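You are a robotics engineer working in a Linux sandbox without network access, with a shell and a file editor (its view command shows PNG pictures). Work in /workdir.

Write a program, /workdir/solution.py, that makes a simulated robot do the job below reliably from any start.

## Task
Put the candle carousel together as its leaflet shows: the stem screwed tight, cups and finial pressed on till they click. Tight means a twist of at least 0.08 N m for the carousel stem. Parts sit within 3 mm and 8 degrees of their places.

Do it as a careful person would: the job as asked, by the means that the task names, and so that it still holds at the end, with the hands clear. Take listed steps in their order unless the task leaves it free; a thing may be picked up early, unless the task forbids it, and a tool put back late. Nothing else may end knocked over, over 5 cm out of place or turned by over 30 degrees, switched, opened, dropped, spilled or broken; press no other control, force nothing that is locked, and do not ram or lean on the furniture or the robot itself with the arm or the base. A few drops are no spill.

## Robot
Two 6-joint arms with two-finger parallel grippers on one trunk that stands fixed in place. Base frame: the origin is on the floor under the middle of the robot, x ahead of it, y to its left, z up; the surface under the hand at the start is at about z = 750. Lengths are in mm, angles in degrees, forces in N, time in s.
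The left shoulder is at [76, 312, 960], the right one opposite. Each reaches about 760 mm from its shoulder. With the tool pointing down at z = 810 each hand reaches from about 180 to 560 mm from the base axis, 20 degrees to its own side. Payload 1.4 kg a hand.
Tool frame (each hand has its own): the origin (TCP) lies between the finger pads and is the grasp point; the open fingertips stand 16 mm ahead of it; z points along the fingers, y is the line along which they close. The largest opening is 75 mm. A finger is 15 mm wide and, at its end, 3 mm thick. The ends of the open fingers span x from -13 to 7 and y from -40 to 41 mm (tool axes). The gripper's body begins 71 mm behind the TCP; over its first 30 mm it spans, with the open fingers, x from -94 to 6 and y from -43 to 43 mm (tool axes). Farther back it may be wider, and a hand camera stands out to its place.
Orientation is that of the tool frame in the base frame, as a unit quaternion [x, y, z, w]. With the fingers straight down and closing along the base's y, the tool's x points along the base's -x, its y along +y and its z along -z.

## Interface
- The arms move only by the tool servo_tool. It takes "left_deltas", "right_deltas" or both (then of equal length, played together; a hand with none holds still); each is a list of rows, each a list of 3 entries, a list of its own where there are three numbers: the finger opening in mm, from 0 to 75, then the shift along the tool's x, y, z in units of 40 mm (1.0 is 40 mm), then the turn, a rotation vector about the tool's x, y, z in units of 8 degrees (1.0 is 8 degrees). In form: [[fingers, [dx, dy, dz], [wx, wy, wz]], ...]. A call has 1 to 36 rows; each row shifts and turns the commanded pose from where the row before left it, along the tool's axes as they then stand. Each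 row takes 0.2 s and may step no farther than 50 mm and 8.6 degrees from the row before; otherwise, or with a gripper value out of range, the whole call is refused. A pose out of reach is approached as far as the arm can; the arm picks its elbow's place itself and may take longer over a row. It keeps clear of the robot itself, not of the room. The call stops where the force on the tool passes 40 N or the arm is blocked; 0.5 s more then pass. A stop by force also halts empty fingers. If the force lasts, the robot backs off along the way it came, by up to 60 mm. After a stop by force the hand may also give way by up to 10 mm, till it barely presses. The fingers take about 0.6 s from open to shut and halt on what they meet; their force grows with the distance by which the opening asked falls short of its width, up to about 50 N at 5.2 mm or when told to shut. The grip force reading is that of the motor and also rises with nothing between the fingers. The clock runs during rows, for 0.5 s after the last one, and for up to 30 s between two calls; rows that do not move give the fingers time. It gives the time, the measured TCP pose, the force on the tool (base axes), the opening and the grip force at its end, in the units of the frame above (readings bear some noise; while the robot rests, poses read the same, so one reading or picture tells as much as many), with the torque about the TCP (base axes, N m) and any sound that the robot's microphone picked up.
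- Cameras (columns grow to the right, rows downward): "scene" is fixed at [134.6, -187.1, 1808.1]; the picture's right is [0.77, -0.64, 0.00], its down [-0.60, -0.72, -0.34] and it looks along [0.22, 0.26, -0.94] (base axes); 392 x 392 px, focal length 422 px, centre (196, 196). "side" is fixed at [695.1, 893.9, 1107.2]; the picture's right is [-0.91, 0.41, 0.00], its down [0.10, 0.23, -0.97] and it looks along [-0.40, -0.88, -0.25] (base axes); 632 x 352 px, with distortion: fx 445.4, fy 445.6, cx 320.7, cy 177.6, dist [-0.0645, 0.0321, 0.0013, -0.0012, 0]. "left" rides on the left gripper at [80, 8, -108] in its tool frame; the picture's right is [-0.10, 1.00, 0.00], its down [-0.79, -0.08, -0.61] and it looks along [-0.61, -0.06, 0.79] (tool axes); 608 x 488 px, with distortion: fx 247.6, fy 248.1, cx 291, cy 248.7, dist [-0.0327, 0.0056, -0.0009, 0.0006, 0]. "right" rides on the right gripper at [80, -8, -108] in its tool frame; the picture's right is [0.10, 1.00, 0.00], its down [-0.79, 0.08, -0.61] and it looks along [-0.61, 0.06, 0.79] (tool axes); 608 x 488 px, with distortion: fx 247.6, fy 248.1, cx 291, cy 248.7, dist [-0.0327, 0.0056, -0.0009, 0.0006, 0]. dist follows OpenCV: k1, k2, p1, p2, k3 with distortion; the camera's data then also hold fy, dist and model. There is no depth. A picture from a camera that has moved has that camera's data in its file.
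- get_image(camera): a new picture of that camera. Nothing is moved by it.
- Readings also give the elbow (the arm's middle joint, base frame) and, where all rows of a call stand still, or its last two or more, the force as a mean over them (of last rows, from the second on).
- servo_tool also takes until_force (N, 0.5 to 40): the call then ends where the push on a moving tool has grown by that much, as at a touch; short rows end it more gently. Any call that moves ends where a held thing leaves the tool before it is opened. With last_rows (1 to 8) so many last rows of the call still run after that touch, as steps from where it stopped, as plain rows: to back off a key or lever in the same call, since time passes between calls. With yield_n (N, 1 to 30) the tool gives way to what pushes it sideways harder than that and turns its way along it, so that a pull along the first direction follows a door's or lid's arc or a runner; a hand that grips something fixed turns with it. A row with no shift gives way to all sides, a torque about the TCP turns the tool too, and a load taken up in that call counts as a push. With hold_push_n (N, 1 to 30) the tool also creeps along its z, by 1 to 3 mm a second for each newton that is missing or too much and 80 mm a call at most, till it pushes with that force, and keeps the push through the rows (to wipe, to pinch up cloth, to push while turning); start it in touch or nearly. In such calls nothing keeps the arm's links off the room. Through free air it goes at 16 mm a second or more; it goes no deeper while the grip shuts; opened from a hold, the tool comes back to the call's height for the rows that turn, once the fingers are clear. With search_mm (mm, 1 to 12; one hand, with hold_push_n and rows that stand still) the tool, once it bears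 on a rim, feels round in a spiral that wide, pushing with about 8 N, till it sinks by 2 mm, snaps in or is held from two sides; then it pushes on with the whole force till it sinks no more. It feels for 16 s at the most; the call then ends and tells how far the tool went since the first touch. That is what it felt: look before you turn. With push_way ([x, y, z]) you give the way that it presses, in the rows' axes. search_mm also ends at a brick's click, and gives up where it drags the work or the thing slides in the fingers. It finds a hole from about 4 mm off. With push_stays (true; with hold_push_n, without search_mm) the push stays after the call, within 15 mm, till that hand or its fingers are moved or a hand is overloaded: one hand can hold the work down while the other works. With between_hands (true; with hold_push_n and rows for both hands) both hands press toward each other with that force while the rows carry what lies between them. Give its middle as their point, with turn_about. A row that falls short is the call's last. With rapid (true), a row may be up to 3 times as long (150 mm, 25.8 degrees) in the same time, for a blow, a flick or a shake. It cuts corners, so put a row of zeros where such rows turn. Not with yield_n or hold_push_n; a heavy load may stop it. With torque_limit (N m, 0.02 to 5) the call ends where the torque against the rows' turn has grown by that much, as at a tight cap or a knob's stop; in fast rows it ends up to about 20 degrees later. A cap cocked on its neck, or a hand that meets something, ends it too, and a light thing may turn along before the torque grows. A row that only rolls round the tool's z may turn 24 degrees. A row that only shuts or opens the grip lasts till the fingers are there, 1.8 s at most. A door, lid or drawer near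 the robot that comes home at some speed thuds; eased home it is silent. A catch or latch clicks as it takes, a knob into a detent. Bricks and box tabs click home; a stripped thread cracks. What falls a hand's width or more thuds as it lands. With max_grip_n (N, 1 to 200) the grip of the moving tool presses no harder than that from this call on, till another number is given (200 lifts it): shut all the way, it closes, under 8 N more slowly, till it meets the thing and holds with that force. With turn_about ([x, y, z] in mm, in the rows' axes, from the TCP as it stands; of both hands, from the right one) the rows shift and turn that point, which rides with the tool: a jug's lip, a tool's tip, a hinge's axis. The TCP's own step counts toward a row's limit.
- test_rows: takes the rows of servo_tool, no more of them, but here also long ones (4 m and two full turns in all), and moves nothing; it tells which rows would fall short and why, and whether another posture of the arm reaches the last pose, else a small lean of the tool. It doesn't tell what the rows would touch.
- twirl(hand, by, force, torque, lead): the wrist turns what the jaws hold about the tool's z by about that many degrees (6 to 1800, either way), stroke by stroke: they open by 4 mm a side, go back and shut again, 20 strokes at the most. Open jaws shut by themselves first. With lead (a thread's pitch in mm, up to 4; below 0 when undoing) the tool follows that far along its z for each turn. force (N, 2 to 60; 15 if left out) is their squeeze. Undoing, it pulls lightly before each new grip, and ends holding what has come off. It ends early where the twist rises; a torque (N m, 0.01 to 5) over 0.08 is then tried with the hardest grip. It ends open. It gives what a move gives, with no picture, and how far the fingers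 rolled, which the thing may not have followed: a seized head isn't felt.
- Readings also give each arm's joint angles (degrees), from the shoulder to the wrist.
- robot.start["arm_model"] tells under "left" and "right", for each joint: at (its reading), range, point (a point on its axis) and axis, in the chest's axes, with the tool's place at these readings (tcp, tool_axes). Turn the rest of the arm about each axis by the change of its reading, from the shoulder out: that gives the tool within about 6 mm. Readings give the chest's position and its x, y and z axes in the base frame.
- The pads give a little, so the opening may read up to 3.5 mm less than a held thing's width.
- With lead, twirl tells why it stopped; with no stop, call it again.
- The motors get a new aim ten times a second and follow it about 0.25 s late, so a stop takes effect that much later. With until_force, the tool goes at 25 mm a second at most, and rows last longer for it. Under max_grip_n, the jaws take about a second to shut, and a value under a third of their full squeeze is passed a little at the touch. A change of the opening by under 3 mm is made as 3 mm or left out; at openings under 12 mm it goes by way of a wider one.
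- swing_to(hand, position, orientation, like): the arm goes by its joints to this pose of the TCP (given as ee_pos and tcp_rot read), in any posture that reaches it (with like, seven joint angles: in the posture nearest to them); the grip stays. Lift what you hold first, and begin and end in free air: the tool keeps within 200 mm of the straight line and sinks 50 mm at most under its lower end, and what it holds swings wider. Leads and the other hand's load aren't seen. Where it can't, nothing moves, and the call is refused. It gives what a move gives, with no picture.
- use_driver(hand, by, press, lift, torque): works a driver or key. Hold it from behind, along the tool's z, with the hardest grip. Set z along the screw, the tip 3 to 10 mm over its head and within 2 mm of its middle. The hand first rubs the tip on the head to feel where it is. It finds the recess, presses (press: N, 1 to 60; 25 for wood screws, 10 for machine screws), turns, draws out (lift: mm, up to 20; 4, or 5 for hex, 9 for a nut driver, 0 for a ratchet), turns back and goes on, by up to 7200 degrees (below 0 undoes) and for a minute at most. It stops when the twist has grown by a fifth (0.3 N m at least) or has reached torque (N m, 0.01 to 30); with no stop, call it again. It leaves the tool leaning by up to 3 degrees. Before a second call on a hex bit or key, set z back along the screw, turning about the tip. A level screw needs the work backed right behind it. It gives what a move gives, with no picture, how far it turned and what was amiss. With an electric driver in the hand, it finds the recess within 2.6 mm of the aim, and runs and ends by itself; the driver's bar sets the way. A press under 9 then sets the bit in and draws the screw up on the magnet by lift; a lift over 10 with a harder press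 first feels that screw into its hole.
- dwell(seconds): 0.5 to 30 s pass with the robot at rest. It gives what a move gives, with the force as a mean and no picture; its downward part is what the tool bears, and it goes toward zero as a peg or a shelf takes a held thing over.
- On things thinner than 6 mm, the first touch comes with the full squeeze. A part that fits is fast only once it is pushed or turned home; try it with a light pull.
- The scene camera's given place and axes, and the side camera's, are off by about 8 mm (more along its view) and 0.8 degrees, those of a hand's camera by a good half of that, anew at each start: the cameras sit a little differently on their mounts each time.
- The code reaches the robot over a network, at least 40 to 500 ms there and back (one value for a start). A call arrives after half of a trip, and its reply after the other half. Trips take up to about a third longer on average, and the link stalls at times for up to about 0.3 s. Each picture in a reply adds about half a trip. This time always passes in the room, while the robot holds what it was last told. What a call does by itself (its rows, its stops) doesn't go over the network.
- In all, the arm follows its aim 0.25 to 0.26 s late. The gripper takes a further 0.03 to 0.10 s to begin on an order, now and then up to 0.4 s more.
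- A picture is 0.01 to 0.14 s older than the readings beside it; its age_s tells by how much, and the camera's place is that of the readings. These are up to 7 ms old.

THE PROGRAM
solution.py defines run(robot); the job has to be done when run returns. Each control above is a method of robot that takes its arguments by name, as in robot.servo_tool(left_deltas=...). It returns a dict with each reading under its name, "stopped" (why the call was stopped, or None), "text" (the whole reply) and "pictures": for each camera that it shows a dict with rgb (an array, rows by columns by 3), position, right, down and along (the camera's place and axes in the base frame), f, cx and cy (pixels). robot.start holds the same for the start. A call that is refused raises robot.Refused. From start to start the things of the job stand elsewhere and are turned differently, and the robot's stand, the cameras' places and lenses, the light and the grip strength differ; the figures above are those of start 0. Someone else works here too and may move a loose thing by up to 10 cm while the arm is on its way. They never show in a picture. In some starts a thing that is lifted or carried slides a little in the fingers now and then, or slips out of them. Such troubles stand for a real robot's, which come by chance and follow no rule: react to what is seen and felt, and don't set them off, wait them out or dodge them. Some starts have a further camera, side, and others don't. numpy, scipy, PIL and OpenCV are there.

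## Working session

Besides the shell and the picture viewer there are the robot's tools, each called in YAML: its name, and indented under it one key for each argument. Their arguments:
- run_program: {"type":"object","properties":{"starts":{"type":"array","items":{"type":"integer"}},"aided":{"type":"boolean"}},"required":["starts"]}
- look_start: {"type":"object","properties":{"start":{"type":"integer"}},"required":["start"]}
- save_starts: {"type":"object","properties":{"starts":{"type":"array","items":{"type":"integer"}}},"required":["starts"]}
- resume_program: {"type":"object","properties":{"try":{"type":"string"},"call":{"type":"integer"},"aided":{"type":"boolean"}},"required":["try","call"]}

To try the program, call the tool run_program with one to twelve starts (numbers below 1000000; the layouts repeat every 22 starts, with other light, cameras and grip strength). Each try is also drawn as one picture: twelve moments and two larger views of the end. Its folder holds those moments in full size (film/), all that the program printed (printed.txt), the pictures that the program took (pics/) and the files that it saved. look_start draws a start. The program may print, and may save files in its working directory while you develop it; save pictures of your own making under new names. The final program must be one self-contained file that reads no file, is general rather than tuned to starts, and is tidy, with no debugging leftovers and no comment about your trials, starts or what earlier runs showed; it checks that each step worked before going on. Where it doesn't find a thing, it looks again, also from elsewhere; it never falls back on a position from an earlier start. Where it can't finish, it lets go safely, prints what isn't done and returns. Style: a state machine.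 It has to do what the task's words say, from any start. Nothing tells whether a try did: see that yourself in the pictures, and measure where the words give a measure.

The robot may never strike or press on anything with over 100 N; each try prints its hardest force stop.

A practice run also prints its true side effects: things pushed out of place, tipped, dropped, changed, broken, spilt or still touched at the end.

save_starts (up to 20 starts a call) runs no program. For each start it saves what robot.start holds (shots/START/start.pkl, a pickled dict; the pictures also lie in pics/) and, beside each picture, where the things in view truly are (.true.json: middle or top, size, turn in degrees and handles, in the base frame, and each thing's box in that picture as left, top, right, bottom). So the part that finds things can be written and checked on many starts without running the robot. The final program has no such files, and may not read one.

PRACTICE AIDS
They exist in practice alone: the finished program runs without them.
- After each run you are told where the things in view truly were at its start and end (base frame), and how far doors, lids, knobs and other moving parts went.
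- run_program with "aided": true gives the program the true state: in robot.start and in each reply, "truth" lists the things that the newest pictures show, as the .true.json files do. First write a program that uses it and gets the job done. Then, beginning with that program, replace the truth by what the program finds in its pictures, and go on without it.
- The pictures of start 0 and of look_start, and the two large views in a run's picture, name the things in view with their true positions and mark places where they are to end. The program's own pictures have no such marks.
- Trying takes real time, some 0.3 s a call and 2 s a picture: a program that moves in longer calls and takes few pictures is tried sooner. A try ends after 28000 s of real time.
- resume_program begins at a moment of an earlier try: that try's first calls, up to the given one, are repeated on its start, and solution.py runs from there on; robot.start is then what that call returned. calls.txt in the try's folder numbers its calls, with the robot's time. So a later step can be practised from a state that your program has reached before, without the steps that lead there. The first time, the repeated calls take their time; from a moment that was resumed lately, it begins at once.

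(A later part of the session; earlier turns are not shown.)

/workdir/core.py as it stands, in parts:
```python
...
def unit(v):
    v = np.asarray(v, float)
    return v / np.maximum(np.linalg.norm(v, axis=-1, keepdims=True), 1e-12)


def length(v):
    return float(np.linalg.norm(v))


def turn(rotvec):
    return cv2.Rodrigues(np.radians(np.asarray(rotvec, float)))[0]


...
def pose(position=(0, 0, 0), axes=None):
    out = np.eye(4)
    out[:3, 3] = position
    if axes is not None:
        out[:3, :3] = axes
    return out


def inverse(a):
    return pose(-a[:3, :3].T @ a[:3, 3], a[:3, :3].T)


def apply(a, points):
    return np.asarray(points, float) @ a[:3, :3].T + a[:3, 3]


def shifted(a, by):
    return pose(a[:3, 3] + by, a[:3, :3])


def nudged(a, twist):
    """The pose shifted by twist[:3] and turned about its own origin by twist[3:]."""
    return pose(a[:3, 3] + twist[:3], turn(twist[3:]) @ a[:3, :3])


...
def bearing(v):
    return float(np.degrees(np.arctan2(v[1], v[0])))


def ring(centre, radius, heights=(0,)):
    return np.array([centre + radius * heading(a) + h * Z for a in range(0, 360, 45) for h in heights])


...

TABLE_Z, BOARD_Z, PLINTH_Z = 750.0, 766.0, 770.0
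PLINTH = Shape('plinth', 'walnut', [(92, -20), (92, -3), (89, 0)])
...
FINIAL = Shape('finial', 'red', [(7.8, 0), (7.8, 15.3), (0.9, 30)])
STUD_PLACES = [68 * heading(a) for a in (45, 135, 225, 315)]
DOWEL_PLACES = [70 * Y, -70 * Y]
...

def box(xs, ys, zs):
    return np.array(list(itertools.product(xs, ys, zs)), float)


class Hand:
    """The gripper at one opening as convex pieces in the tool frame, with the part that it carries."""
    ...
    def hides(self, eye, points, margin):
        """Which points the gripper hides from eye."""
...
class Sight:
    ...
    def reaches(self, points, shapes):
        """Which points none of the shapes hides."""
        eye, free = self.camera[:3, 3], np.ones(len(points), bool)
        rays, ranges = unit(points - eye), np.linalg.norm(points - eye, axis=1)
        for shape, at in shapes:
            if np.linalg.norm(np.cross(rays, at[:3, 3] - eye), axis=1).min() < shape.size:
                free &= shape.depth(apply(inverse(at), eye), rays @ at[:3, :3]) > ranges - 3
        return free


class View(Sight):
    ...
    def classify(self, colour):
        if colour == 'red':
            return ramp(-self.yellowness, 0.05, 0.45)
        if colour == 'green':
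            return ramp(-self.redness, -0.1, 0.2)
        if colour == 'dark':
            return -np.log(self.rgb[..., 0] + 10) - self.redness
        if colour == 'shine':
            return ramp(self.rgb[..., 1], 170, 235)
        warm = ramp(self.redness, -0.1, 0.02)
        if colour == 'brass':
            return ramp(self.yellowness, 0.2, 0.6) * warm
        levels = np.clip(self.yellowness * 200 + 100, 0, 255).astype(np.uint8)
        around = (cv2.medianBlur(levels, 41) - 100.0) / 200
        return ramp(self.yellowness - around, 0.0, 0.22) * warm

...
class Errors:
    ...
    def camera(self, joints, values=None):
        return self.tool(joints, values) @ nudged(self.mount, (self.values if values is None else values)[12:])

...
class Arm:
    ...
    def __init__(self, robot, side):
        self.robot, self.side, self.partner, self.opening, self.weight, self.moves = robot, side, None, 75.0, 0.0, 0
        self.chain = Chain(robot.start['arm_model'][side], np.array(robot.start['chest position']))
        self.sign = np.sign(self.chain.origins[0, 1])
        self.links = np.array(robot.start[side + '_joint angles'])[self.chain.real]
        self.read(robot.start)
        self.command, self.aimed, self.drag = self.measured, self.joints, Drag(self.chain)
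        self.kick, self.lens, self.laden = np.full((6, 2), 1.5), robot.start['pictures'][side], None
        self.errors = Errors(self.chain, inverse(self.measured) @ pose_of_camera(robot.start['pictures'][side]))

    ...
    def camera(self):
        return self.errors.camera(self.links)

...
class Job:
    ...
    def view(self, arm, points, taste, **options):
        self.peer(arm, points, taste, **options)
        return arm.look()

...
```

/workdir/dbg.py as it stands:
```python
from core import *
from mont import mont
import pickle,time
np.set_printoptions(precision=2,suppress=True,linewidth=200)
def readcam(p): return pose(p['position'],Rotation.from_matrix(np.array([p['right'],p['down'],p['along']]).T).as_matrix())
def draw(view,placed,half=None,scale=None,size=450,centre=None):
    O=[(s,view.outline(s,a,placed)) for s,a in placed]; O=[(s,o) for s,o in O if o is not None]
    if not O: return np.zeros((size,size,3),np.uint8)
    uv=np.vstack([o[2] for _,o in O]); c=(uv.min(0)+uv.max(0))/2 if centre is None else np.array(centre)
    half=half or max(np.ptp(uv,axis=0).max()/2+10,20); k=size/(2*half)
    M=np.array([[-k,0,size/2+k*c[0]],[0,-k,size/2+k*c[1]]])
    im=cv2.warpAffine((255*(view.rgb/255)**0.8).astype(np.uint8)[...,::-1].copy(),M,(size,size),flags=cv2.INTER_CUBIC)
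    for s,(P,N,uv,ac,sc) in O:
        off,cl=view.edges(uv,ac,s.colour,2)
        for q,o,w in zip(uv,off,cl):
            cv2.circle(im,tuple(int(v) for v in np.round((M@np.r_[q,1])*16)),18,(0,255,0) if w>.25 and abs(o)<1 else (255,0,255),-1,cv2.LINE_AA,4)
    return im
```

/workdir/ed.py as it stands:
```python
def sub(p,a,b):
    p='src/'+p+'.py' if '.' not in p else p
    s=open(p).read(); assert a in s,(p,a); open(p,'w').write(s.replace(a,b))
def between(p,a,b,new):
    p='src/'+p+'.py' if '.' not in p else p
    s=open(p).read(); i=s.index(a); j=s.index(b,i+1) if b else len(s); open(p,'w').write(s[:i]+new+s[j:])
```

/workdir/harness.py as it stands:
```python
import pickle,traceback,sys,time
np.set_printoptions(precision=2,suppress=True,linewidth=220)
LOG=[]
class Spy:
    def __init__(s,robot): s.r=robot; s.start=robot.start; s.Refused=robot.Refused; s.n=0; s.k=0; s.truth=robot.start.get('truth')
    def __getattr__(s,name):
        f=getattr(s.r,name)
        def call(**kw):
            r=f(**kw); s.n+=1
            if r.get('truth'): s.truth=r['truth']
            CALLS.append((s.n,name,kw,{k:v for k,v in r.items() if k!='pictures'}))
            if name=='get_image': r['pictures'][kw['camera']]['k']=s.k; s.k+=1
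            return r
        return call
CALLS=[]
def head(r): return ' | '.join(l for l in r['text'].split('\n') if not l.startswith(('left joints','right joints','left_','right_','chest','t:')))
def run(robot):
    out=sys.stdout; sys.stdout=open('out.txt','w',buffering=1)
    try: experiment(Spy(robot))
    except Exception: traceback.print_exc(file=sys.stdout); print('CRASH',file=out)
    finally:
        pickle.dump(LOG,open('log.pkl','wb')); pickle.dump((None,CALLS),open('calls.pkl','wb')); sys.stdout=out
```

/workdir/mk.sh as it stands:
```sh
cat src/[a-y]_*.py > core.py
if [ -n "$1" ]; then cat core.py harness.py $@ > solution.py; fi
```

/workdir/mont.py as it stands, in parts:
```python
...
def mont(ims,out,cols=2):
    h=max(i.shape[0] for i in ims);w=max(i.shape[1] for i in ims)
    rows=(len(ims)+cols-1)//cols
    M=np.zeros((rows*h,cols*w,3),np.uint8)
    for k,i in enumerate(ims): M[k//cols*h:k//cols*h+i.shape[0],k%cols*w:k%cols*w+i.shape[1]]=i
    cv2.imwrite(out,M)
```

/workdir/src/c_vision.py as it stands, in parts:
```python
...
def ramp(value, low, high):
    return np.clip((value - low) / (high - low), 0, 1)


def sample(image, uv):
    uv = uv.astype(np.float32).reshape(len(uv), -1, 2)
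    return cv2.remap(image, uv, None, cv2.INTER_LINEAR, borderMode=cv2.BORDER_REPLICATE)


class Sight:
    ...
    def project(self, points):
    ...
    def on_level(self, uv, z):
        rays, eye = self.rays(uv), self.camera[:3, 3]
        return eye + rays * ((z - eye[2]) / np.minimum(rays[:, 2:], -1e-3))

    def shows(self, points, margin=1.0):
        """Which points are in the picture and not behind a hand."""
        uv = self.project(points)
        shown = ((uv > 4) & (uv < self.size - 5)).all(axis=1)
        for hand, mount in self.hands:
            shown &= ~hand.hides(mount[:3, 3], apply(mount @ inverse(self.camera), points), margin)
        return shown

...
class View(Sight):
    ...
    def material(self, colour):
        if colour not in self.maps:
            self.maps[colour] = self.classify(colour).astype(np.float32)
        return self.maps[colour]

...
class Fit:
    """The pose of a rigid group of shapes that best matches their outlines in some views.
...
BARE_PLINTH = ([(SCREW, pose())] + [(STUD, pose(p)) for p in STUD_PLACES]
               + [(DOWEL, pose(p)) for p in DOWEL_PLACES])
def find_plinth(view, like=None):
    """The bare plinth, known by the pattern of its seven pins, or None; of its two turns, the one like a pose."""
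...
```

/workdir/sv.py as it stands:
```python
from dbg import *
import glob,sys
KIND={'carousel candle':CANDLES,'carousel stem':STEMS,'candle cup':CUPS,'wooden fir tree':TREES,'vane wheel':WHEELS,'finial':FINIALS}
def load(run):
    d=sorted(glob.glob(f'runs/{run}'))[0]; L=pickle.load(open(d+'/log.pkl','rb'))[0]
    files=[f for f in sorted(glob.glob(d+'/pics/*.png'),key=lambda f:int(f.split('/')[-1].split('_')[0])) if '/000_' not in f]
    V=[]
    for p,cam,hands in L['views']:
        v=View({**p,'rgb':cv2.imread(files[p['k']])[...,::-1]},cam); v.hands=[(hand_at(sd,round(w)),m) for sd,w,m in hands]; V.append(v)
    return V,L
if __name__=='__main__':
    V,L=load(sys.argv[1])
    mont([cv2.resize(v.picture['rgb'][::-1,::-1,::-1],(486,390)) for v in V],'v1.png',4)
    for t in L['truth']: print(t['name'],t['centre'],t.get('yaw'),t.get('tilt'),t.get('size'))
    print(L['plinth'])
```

```bash
cd /workdir; python - <<'E'
from ed import *
between('c_vision','def find_plinth',None,'''def find_plinth(view):
    """The bare plinth, known by the pattern of its seven pins, or None."""
    blobs = cv2.GaussianBlur(view.material('pin'), (0, 0), 1.5) - cv2.GaussianBlur(view.material('pin'), (0, 0), 5)
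    v, u = np.nonzero((blobs >= cv2.dilate(blobs, np.ones((9, 9)))) & (blobs > 0.1))
    if len(u) < 6:
        return None
    spots, eye = view.on_level(np.c_[u, v].astype(float), PLINTH_Z + 4), view.camera[:3, 3]
    spots = spots[view.shows(spots) & (np.linalg.norm(spots, axis=1) < 1150)]
    pins, guesses = np.array([local[:2, 3] for _, local in BARE_PLINTH]), []
    for middle in spots:
        around = (spots - middle)[:, :2]
        ranges = np.linalg.norm(around, axis=1)
        for pair in itertools.permutations(around[(ranges > 48) & (ranges < 92)], 2):
            warp = np.transpose(pair) @ np.linalg.inv(pins[1:3].T)
            likeness = warp[:, 0] + [warp[1, 1], -warp[0, 1]]
            if length(warp[:, 0] - likeness / 2) < 0.12:
                score = np.exp(-(cdist(pins @ warp.T, around).min(axis=1) / 7) ** 2).sum()
                at = pose(eye + (middle - eye) * 2 / length(likeness) - 4 * Z, turn(Z * bearing(likeness)))
                guesses += [(score - 0.2 * max((ranges < 75).sum() - 7, 0), at)] * int(score > 5.2)
    fits = [Fit([view], BARE_PLINTH, at, [15, 15, 15, 4, 4, 4], reaches=(6, 4, 3, 2, 2), search=False)
            for _, at in sorted(guesses, key=lambda guess: -guess[0])[:3]]
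    best = max(fits, key=lambda fit: fit.hits.sum(), default=None)
    return best if best and best.match > 0.45 and len(set(best.owner[best.hits])) >= 6 else None
''')
E
sh mk.sh; cat > t40.py <<'E'
from sv import *
rng=np.random.default_rng(0)
for s in (0,2,5,8,10,12,15,17,19,20):
    V,L=load(f'029_start{s}'); o=[]; t=time.time()
    for v in V:
        c0=v.camera; v.camera=nudged(readcam(v.picture),np.r_[0,0,0,rng.normal(0,1.5,3)]); f=find_plinth(v)
        if f is None: o.append('-'); continue
        p=c0@inverse(v.camera)@f.pose; o.append('%.2f/%d'%(f.match,length(p[:3,3]-L['plinth'][:3,3])))
    print(s,*o,round(time.time()-t,1))
E
python t40.py; cat > t41.py <<'E'
from sv import *
ims=[]
xs,ys=np.arange(880,240,-3.),np.arange(520,-520,-3.)
G=box(xs,ys,[766])
for s in (0,5,12,17):
    V,L=load(f'029_start{s}'); A=0;W=0
    for v in V:
        uv=v.project(G); w=v.shows(G)*(300/np.linalg.norm(G-v.camera[:3,3],axis=1))**4
        f=np.dstack([v.redness,v.yellowness,np.log(v.rgb[...,1]+10)]).astype(np.float32)
        uv=uv.reshape(len(xs),len(ys),2); w=w.reshape(len(xs),len(ys),1)
        A=A+w*np.concatenate([sample(v.rgb,uv),sample(f,uv)],2); W=W+w
    A=A/(W+1e-6); g=lambda a,lo,hi: cv2.applyColorMap((ramp(a,lo,hi)*255).astype(np.uint8),cv2.COLORMAP_TURBO)
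    ims+=[A[...,2::-1].astype(np.uint8),g(A[...,3],-.1,.5),g(A[...,4],-.2,.6),g(A[...,5],3.5,5.6)]
mont([cv2.resize(i,None,fx=1.4,fy=1.4) for i in ims],'v1.png',4)
E
python t41.py
```

```text
0 0.84/1 0.84/1 0.85/0 - 0.81/1 - 0.72/5 0.79/1 - - - - 3.0
2 0.78/2 0.84/0 0.82/0 0.65/3 - - 0.84/1 0.85/0 0.73/1 - - - 3.3
5 - 0.84/0 0.89/0 0.84/3 - - 0.90/3 0.88/1 - - 0.84/3 - 3.3
8 0.75/1 0.89/0 - - - - 0.88/2 0.91/0 0.78/0 - 0.89/0 - 2.1
10 0.86/1 0.86/0 0.85/0 0.81/0 0.82/1 - 0.79/2 0.83/1 0.73/2 - 0.75/0 - 3.7
12 0.68/21 0.80/14 0.82/19 0.55/6 0.55/8 - 0.83/2 0.88/0 - - - - 2.8
15 0.84/2 0.87/0 0.84/1 - 0.73/1 - 0.88/1 - - - 0.87/1 0.77/1 2.7
17 0.89/1 0.90/3 0.92/1 - - - 0.91/3 0.93/0 0.91/1 - - - 2.2
19 0.82/2 0.80/0 0.83/1 0.77/4 - - 0.77/4 0.85/0 0.81/1 - 0.84/3 - 2.3
20 0.88/2 0.95/1 0.89/1 0.84/1 0.79/0 - - 0.82/0 - - 0.72/0 - 3.8
```

View /workdir/v1.png

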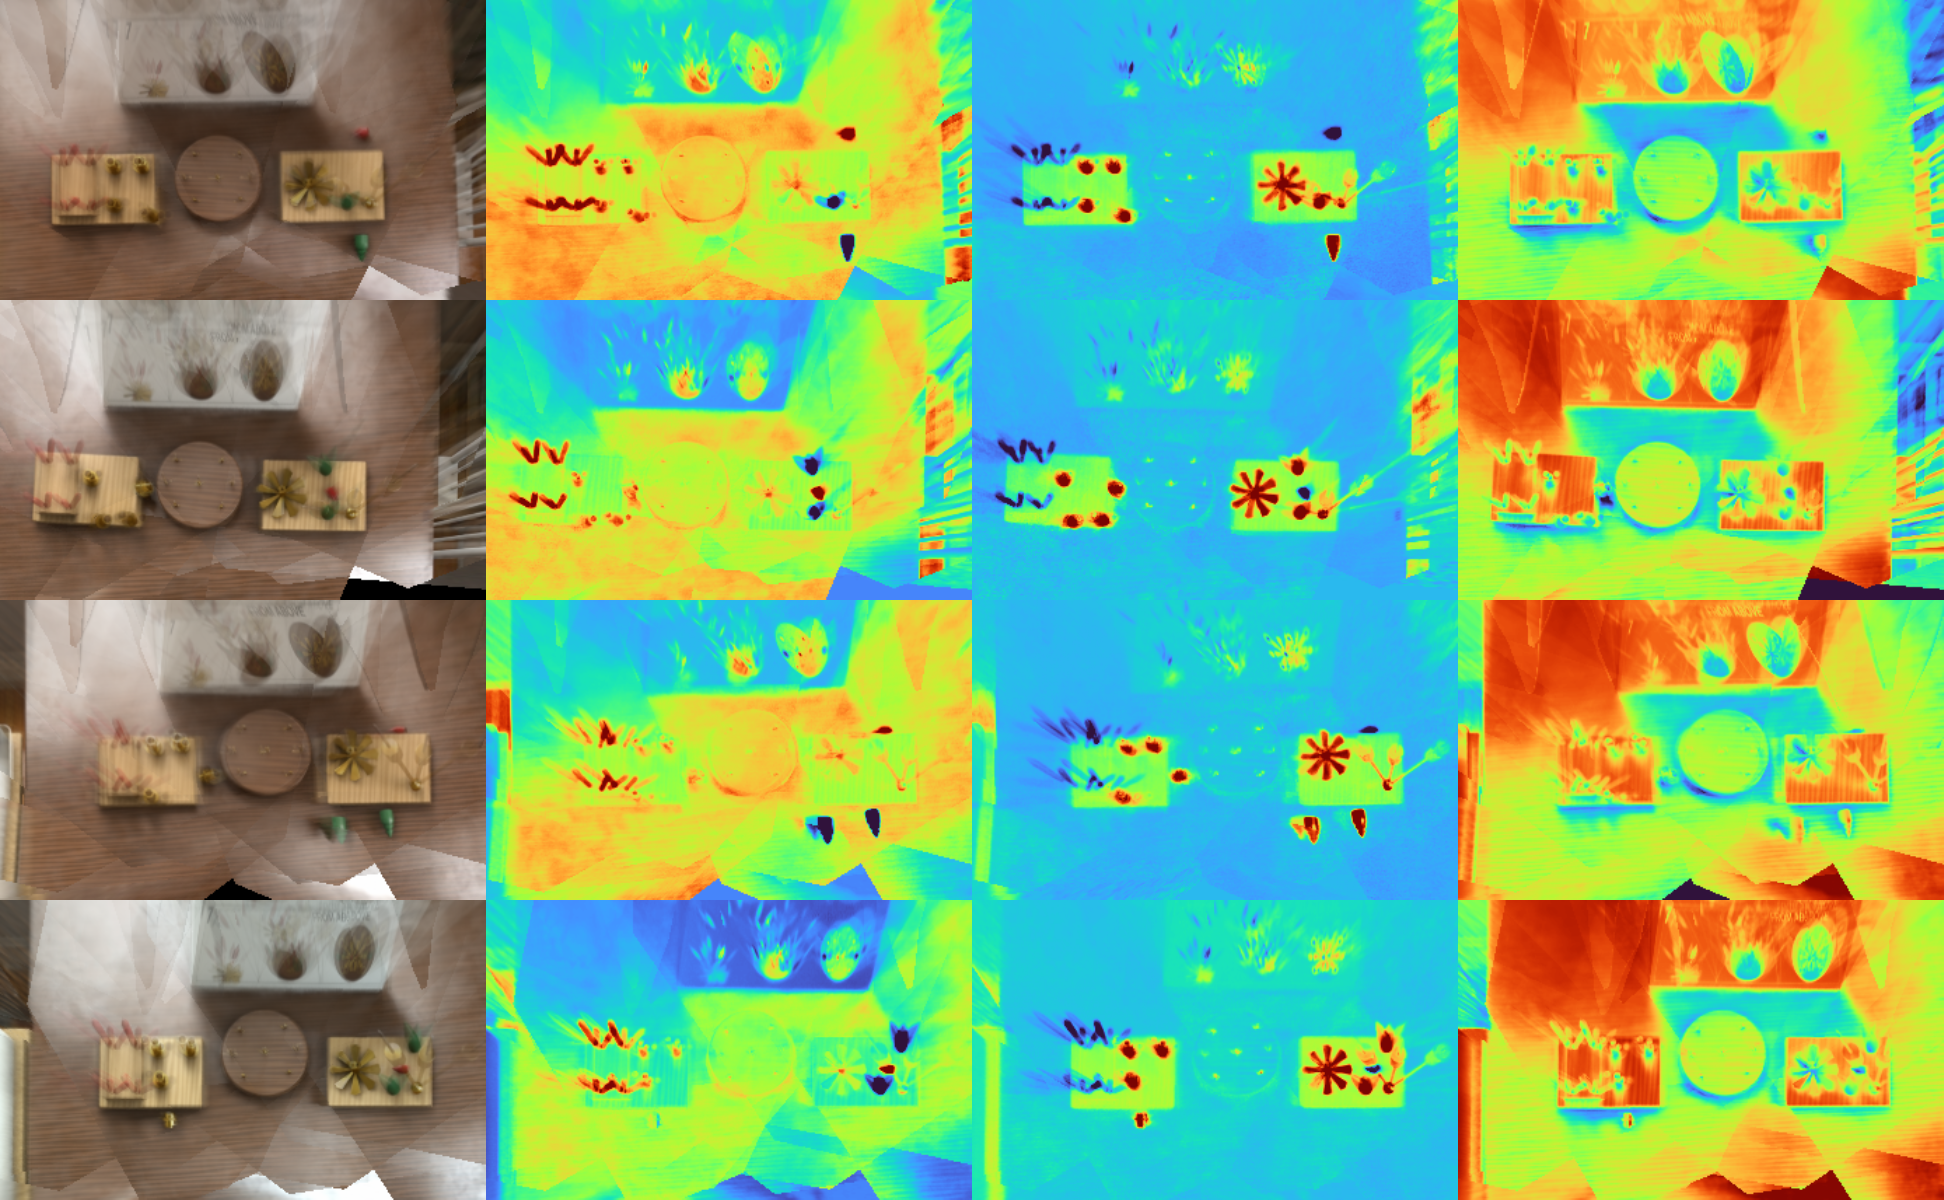

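```bash
cd /workdir; sed -i 's/int(score > 5.2)/int(score > 4.3)/; s/likeness \/ 2) < 0.12/likeness \/ 2) < 0.15/' src/c_vision.py; sh mk.sh; python t40.py; cat > t41.py <<'E'
from sv import *
for s in (0,2,5,8,10,12,15,17,19,20):
    V,L=load(f'029_start{s}'); P=L['plinth']; sh=P[:3,3]*[1,1,0]-np.r_[L['truth'][0]['centre'][:2],0] if 'plinth' in L['truth'][0]['name'] else 0
    cand=np.mean([t['centre'] for t in L['truth'] if t['name']=='carousel candle'],0)
    o=[]
    for a in (V[:6],V[6:]):
        med=[np.median(v.yellowness) for v in a]; 
        def at(G,f):
            r=np.concatenate([sample(getattr(v,f),v.project(G)[v.shows(G)]).ravel() for v in a if v.shows(G).any()]); return np.percentile(r,[10,50,90])
        tab=box(range(300,380,5),range(-100,200,5),[750]); brd=box(np.arange(-60,60,5)+cand[0],np.r_[np.arange(-150,40,5),np.arange(-640,-440,5)]+cand[1],[766]); lf=box(cand[0]+np.arange(225,260,5),cand[1]-300+np.arange(-150,150,5),[750])
        o.append('med %.2f..%.2f tab %s brd %s red tab %s leaf %s'%(min(med),max(med),at(tab,'yellowness'),at(brd,'yellowness')[:2],at(tab,'redness')[1:2],at(lf,'redness')[:2]))
    print(s,' | '.join(o))
E
python t41.py
```

```text
0 0.84/1 0.86/1 0.85/0 0.79/1 0.81/1 - 0.72/5 0.79/1 0.75/3 - - - 4.5
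2 0.78/2 0.85/0 0.82/0 0.65/3 - - 0.84/1 0.85/0 0.73/1 - - - 4.1
5 0.93/1 0.83/0 0.89/0 0.84/3 - - 0.91/3 0.88/1 0.88/1 - 0.84/3 - 4.3
8 0.75/1 0.89/0 0.82/0 - - - 0.88/2 0.91/0 0.78/0 - 0.89/0 - 3.0
10 0.86/1 0.86/0 0.85/0 0.81/0 0.82/1 - 0.79/2 0.83/1 0.73/2 - 0.75/0 - 4.4
12 0.68/21 0.80/14 0.82/19 0.55/6 0.55/8 - 0.83/2 0.88/0 0.78/1 - - 0.80/3 3.9
15 0.84/2 0.87/0 0.84/1 - 0.73/1 - 0.88/1 0.85/1 - - 0.87/1 0.77/1 3.4
17 0.89/1 0.90/3 0.92/1 - - - 0.91/3 0.93/0 0.91/1 - - 0.83/0 3.0
19 0.82/2 0.80/0 0.83/1 0.77/4 - - 0.77/4 0.85/0 0.81/1 - 0.84/3 - 3.1
20 0.88/2 0.93/1 0.89/1 0.84/1 0.79/0 - 0.83/1 0.82/0 0.76/1 - 0.72/0 - 4.6
0 med -0.00..0.01 tab [-0.07 -0.06 -0.04] brd [0.05 0.17] red tab [0.17] leaf [0.08 0.1 ] | med 0.01..0.01 tab [-0.02  0.    0.03] brd [0.15 0.2 ] red tab [0.3] leaf [0.05 0.06]
2 med 0.02..0.04 tab [-0.04 -0.02 -0.01] brd [0.08 0.18] red tab [0.11] leaf [-0.    0.01] | med 0.06..0.06 tab [0.02 0.04 0.06] brd [0.19 0.25] red tab [0.25] leaf [-0.02  0.  ]
5 med 0.02..0.03 tab [-0.05 -0.03 -0.01] brd [0.1  0.18] red tab [0.11] leaf [0.01 0.03] | med 0.02..0.04 tab [0.   0.02 0.04] brd [0.16 0.21] red tab [0.3] leaf [0.02 0.03]
8 med 0.00..0.02 tab [-0.04 -0.03  0.  ] brd [0.07 0.17] red tab [0.21] leaf [0.05 0.07] | med 0.02..0.03 tab [-0.    0.02  0.04] brd [0.18 0.21] red tab [0.29] leaf [0.02 0.04]
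10 med 0.02..0.03 tab [-0.03 -0.01  0.01] brd [0.11 0.19] red tab [0.18] leaf [0.04 0.06] | med 0.03..0.04 tab [0.01 0.03 0.07] brd [0.16 0.22] red tab [0.36] leaf [0.08 0.1 ]
12 med 0.03..0.03 tab [-0.03 -0.02 -0.01] brd [0.07 0.17] red tab [0.19] leaf [0.03 0.04] | med 0.02..0.03 tab [-0.02 -0.    0.03] brd [0.16 0.2 ] red tab [0.31] leaf [0.05 0.07]
15 med 0.02..0.05 tab [-0.02 -0.01  0.02] brd [0.11 0.19] red tab [0.23] leaf [0.05 0.07] | med 0.01..0.03 tab [-0.    0.01  0.03] brd [0.14 0.2 ] red tab [0.28] leaf [0.01 0.03]
17 med 0.04..0.06 tab [0.   0.02 0.03] brd [0.12 0.2 ] red tab [0.1] leaf [-0.04 -0.02] | med 0.04..0.05 tab [0.02 0.04 0.06] brd [0.19 0.23] red tab [0.24] leaf [-0.04 -0.02]
19 med 0.00..0.02 tab [-0.05 -0.04 -0.03] brd [0.09 0.17] red tab [0.18] leaf [0.07 0.09] | med 0.02..0.03 tab [-0.    0.02  0.04] brd [0.15 0.2 ] red tab [0.27] leaf [-0.01  0.  ]
20 med 0.02..0.05 tab [-0.03 -0.01  0.01] brd [0.12 0.19] red tab [0.18] leaf [0.05 0.06] | med 0.03..0.04 tab [0.01 0.02 0.05] brd [0.17 0.22] red tab [0.32] leaf [0.04 0.05]
```

```bash
cd /workdir; python - <<'E'
import pickle,glob,numpy as np
D=[];F=[]
for f in glob.glob('shots/*/start.pkl'):
    s=pickle.load(open(f,'rb'))
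    for c in ('left','right'): p=s['pictures'][c]; D.append(p.get('dist',[0]*5)); F.append((p['f'],p['cx'],p['cy'])+p['rgb'].shape[:2])
print(len(D),np.min(D,0),np.max(D,0),np.min(F,0),np.max(F,0))
from ed import *
sub('b_shapes','''TABLE_Z, BOARD_Z''','''class Block:
    """A box whose own origin is the middle of its top."""

    def __init__(self, half, height, colour='wood'):
        self.low, self.high, self.colour = -np.r_[half, height], np.r_[half, 0], colour
        self.radius = self.size = length(self.low)

    def distance(self, points):
        return (np.maximum(self.low - points, points - self.high) - [2, 2, 0]).max(axis=-1)

    def depth(self, eye, rays):
        rays = np.where(np.abs(rays) < 1e-9, 1e-9, rays)
        ends = (self.low - eye) / rays, (self.high - eye) / rays
        near, far = np.minimum(*ends).max(axis=1), np.maximum(*ends).min(axis=1)
        return np.where((near < far) & (far > 0), near + 3, np.inf)

    def outline(self, eye, spacing):
        points, normals = [], []
        for p, q in itertools.permutations(box(*zip(self.low, self.high)), 2):
            if np.count_nonzero(q - p) == 1:
                points.append(np.linspace(p, q, int(length(q - p) / spacing / 2) + 3)[1:-1])
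                normals.append(unit(np.cross(q - p, eye - points[-1])))
        points, normals = np.vstack(points), np.vstack(normals)
        free = np.isinf(self.depth(eye, unit(points + 0.7 * normals - eye)))
        return points[free], normals[free]


TABLE_Z, BOARD_Z''')
sub('b_shapes','''STUD_PLACES =''','''BOARD = Block((75, 110), BOARD_Z - TABLE_Z)
RACK, RACK_PLACE = Block((65, 45), 18), pose([0, 55, 18])
SHEET, SHEET_PLACE = Block((150, 210), 80), pose(axes=turn(-Y * 62)) @ pose(150 * X)
STUD_PLACES =''')
sub('b_shapes','''def box(xs, ys, zs):
    return np.array(list(itertools.product(xs, ys, zs)), float)


''','')
sub('a_geom','''def ring(''','''def box(xs, ys, zs):
    return np.array(list(itertools.product(xs, ys, zs)), float)


def ring(''')
sub('c_vision','''            if np.linalg.norm(np.cross(rays, at[:3, 3] - eye), axis=1).min() < shape.size:
                free &= shape.depth(apply(inverse(at), eye), rays @ at[:3, :3]) > ranges - 3
''','''            near = (rays @ (at[:3, 3] - eye)) ** 2 > length(at[:3, 3] - eye) ** 2 - shape.size ** 2
            if near.any():
                free[near] &= shape.depth(apply(inverse(at), eye), rays[near] @ at[:3, :3]) > ranges[near] - 3
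''')
sub('c_vision','''        warm = ramp(''','''        if colour == 'wood':
            return ramp(self.yellowness, 0.05, 0.16)
        if colour == 'paper':
            return ramp(-self.redness, -0.22, -0.08) * ramp(self.rgb[..., 1], 50, 90)
        warm = ramp(''')
E
cat > src/f2_find.py <<'E'
# ---------------------------------------------------------------- finding things

def grid(middle, half):
    """Places 4 mm apart on the floor plan, in rows and columns."""
    xs, ys = (np.arange(-reach, reach + 1, 4) + at for at, reach in zip(middle, half))
    return np.dstack([*np.meshgrid(xs, ys, indexing='ij'), np.zeros((len(xs), len(ys)))])


TABLE = grid((540, 0), (340, 500))


def votes(views, colour, places, shapes=()):
    """How much the views, above all the near ones, show a material at those places that no shape hides."""
    points, total, weights = places.reshape(-1, 3), 0, 0.03
    for view in views:
        weight = np.minimum(250 / np.linalg.norm(points - view.camera[:3, 3], axis=1), 1.3) ** 4
        weight = (weight * (view.shows(points) & view.reaches(points, shapes))).reshape(places.shape[:2])
        total += weight * sample(view.material(colour), view.project(points).reshape(*weight.shape, 2))
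        weights += weight
    return total / weights


def find_patch(shares, block, yaws):
    """The score and the pose on the floor plan at which a block's footprint fits a map of the table best."""
    patch, best = grid((0, 0), [4 * int(block.size / 4 + 5)] * 2), (-np.inf, None)
    for yaw in yaws:
        gap = block.distance(patch @ turn(Z * yaw) - 5 * Z)
        inside, around = gap < 0, (gap > 0) & (gap < 20)
        scores = cv2.filter2D(shares, -1, inside / inside.sum() - around / around.sum(), borderType=cv2.BORDER_CONSTANT)
        if scores.max() > best[0]:
            best = scores.max(), pose(TABLE.reshape(-1, 3)[scores.argmax()], turn(Z * yaw))
    return best


def find_fixtures(views):
    """The two boards, the rack of the candles and the leaflet on its stand, each with its pose; None if one is not seen."""
    wood, found = votes(views, 'wood', TABLE + BOARD_Z * Z), []
    for _ in range(2):
        score, at = find_patch(wood, BOARD, range(0, 180, 6))
        if score < 0.45:
            return None
        at = Fit(views, [(BOARD, pose())], shifted(at, BOARD_Z * Z), [5, 5, 0.3, 0.05, 0.05, 3], search=False).pose
        wood[BOARD.distance(apply(inverse(at), TABLE + BOARD_Z * Z)) < 8] = 0
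        found.append((BOARD, at))
    ends = [at @ pose(axes=turn(Z * yaw)) @ RACK_PLACE for _, at in found for yaw in (0, 180)]
    rack = max(ends, key=lambda at: votes(views, 'red', apply(at, grid((0, 0), RACK.high) + 20 * Z)).mean())
    score, at = find_patch(votes(views, 'paper', TABLE + TABLE_Z * Z), SHEET_FOOT, range(-45, 46, 3))
    return found + [(RACK, rack), (SHEET, at @ pose([-SHEET_FOOT.high[0], 0, TABLE_Z]) @ SHEET_PLACE)]
E
sed -i 's/^SHEET, SHEET_PLACE/SHEET_FOOT = Block((20, 210), 20)\nSHEET, SHEET_PLACE/' src/b_shapes.py
cat > mk.sh <<'E'
cat $(ls src/*.py | LC_ALL=C sort) > core.py
if [ -n "$1" ]; then cat core.py harness.py $@ > solution.py; fi
E
mv src/f2_find.py src/fz_find.py; sh mk.sh; cat > t42.py <<'E'
from sv import *
ims=[]
for s in (0,2,5,8,10,12,15,17,19,20):
    V,L=load(f'029_start{s}'); t=time.time(); F=find_fixtures(V)
    print(s,[(a[:3,3].round().astype(int).tolist(),round(bearing(a[:3,1])-90)) for _,a in F],round(time.time()-t,1))
    if s in (5,19):
        for i in (3,4,5): ims.append(draw(V[i],F[:1]+F[2:3] if F[0][1][1,3]>0 else F[1:3],size=480))
        ims.append(draw(V[8],[(Block((150,210),1),F[3][1])],size=480,half=300,centre=(304,244)))
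mont(ims,'v1.png',4)
E
python t42.py
```

```text
80 [-0.0327  0.0056 -0.0009  0.0006  0.    ] [-0.0327  0.0056 -0.0009  0.0006  0.    ] [247.6 291.  248.7 488.  608. ] [247.6 291.  248.7 488.  608. ]
0 [([485, -192, 765], 1), ([477, 300, 765], 0), ([476, 355, 783], 0), ([910, 8, 882], 0)] 3.3
2 [([464, -187, 765], 1), ([458, 302, 766], 0), ([458, 357, 784], 0), ([910, -56, 882], 0)] 2.9
5 [([463, -151, 765], -1), ([477, 338, 766], -3), ([480, 393, 784], -3), ([910, 292, 882], 0)] 3.0
8 [([470, -292, 766], 1), ([467, 199, 766], 0), ([467, 254, 784], 0), ([910, -88, 882], 0)] 3.0
10 [([511, -192, 766], 0), ([509, 299, 765], 0), ([508, 354, 783], 0), ([910, 152, 882], 0)] 3.0
12 [([522, -289, 765], 1), ([515, 203, 766], 0), ([515, 258, 784], 0), ([910, 36, 882], 0)] 3.0
15 [([505, -312, 766], -2), ([522, 181, 766], -2), ([524, 236, 784], -2), ([910, 4, 882], 0)] 3.0
17 [([516, -292, 766], 0), ([513, 198, 766], 0), ([513, 253, 784], 0), ([910, -164, 882], 0)] 3.0
19 [([516, -152, 765], -1), ([519, 363, 766], 3), ([516, 418, 784], 3), ([910, 292, 882], 0)] 3.1
20 [([519, -248, 766], 0), ([523, 242, 766], 0), ([523, 297, 784], 0), ([910, 80, 882], 0)] 3.1
```

View /workdir/v1.png

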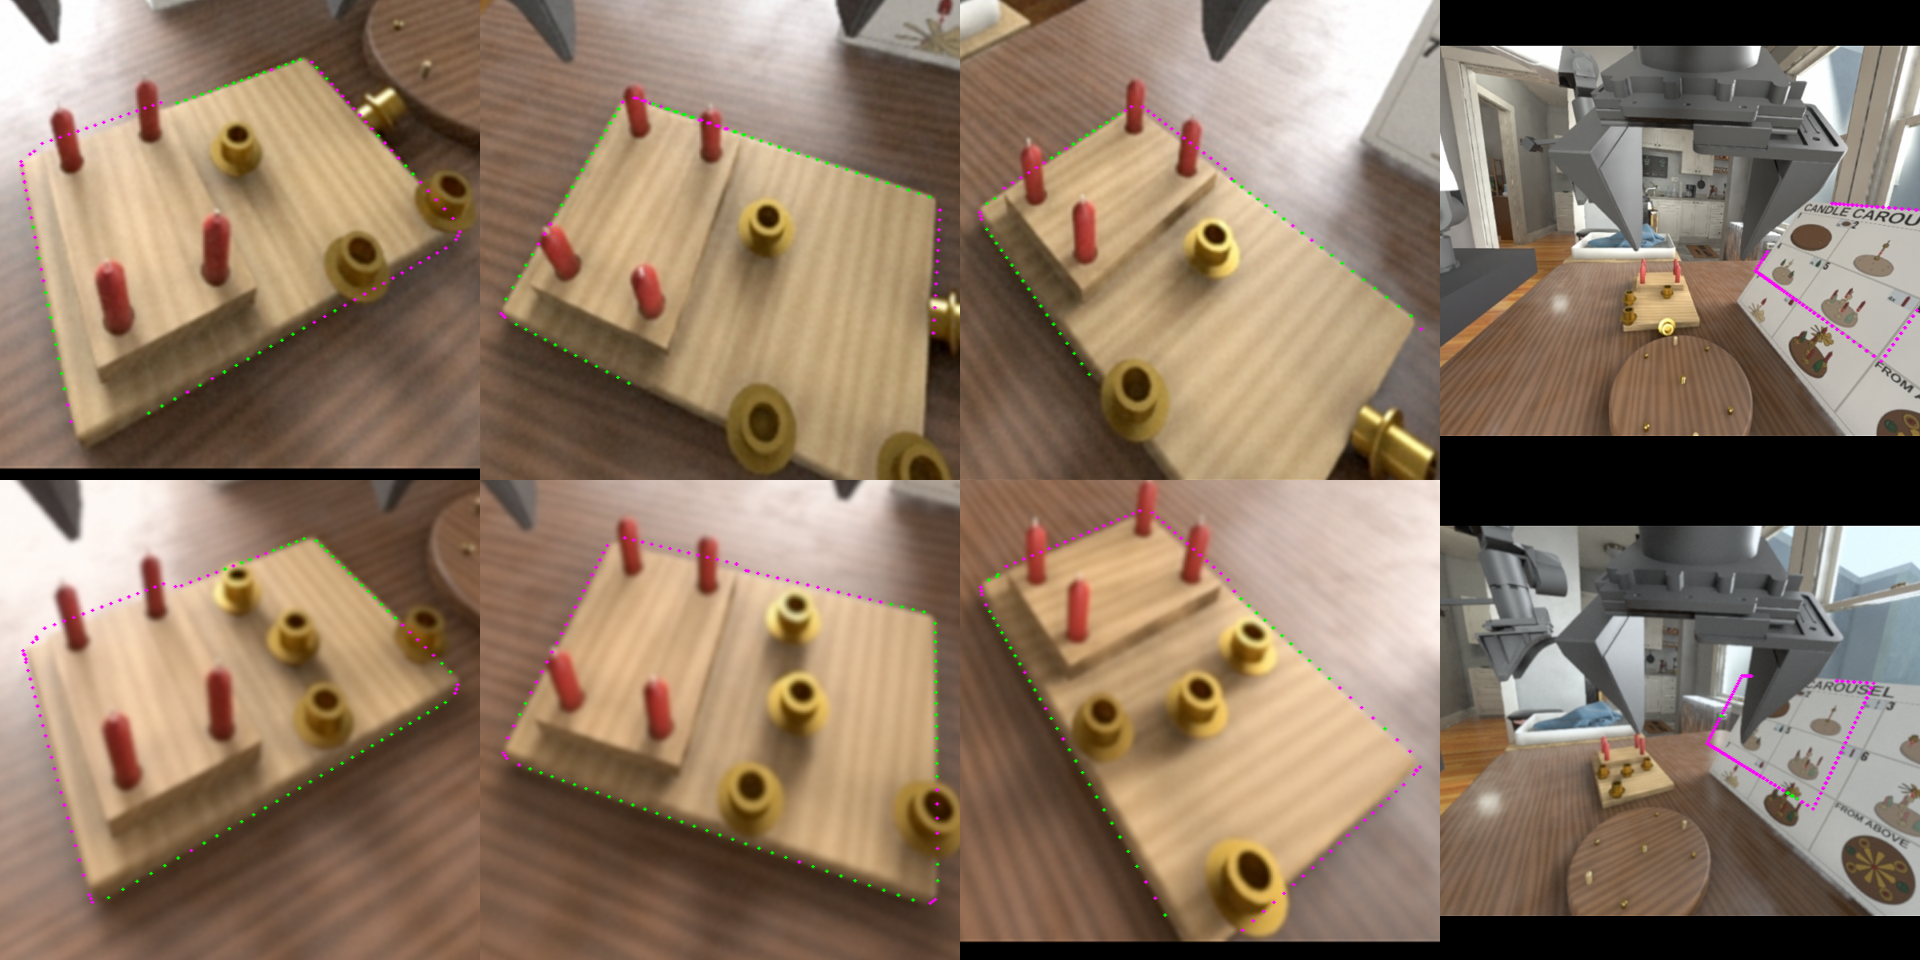

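```bash
cd /workdir; sed -i 's/cv2.BORDER_CONSTANT/cv2.BORDER_REPLICATE/' src/fz_find.py; sh mk.sh; cat > t42.py <<'E'
from sv import *
ims=[]
for s in (0,2,5,8,10,12,15,17,19,20):
    V,L=load(f'029_start{s}'); t=time.time(); F=find_fixtures(V); B=F[0][1] if F[0][1][1,3]>0 else F[1][1]
    foot=F[3][1]@inverse(SHEET_PLACE)
    print(s,foot[:2,3].round(),round(bearing(foot[:3,0])),(foot[:2,3]-(F[0][1][:2,3]+F[1][1][:2,3])/2).round())
    if s in (5,19):
        for i in (4,): ims.append(draw(V[i],[(Block((65,45),.1),F[2][1])],size=480))
        for i in (1,7,8): ims.append(draw(V[i],[(Block((150,210),1),F[3][1])],size=480,half=300,centre=(304,244)))
mont(ims,'v1.png',4)
E
python t42.py; grep -h -o '"name": "[^"]*leaflet[^}]*' shots/*/pics/*.true.json | head -3; grep -l leaflet -r runs/*/printed.txt start0 | head
```

```text
0 [676.  44.] 0 [195. -10.]
2 [656.  36.] 0 [195. -21.]
5 [664.  72.] 0 [194. -21.]
8 [668. -24.] 0 [200.  23.]
10 [704.  48.] 0 [194.  -5.]
12 [704. -53.] 3 [185. -10.]
15 [704. -96.] 0 [191. -31.]
17 [ 704. -124.] 0 [189. -77.]
19 [712.  60.] 0 [194. -45.]
20 [716. -12.] 0 [195.  -9.]
```

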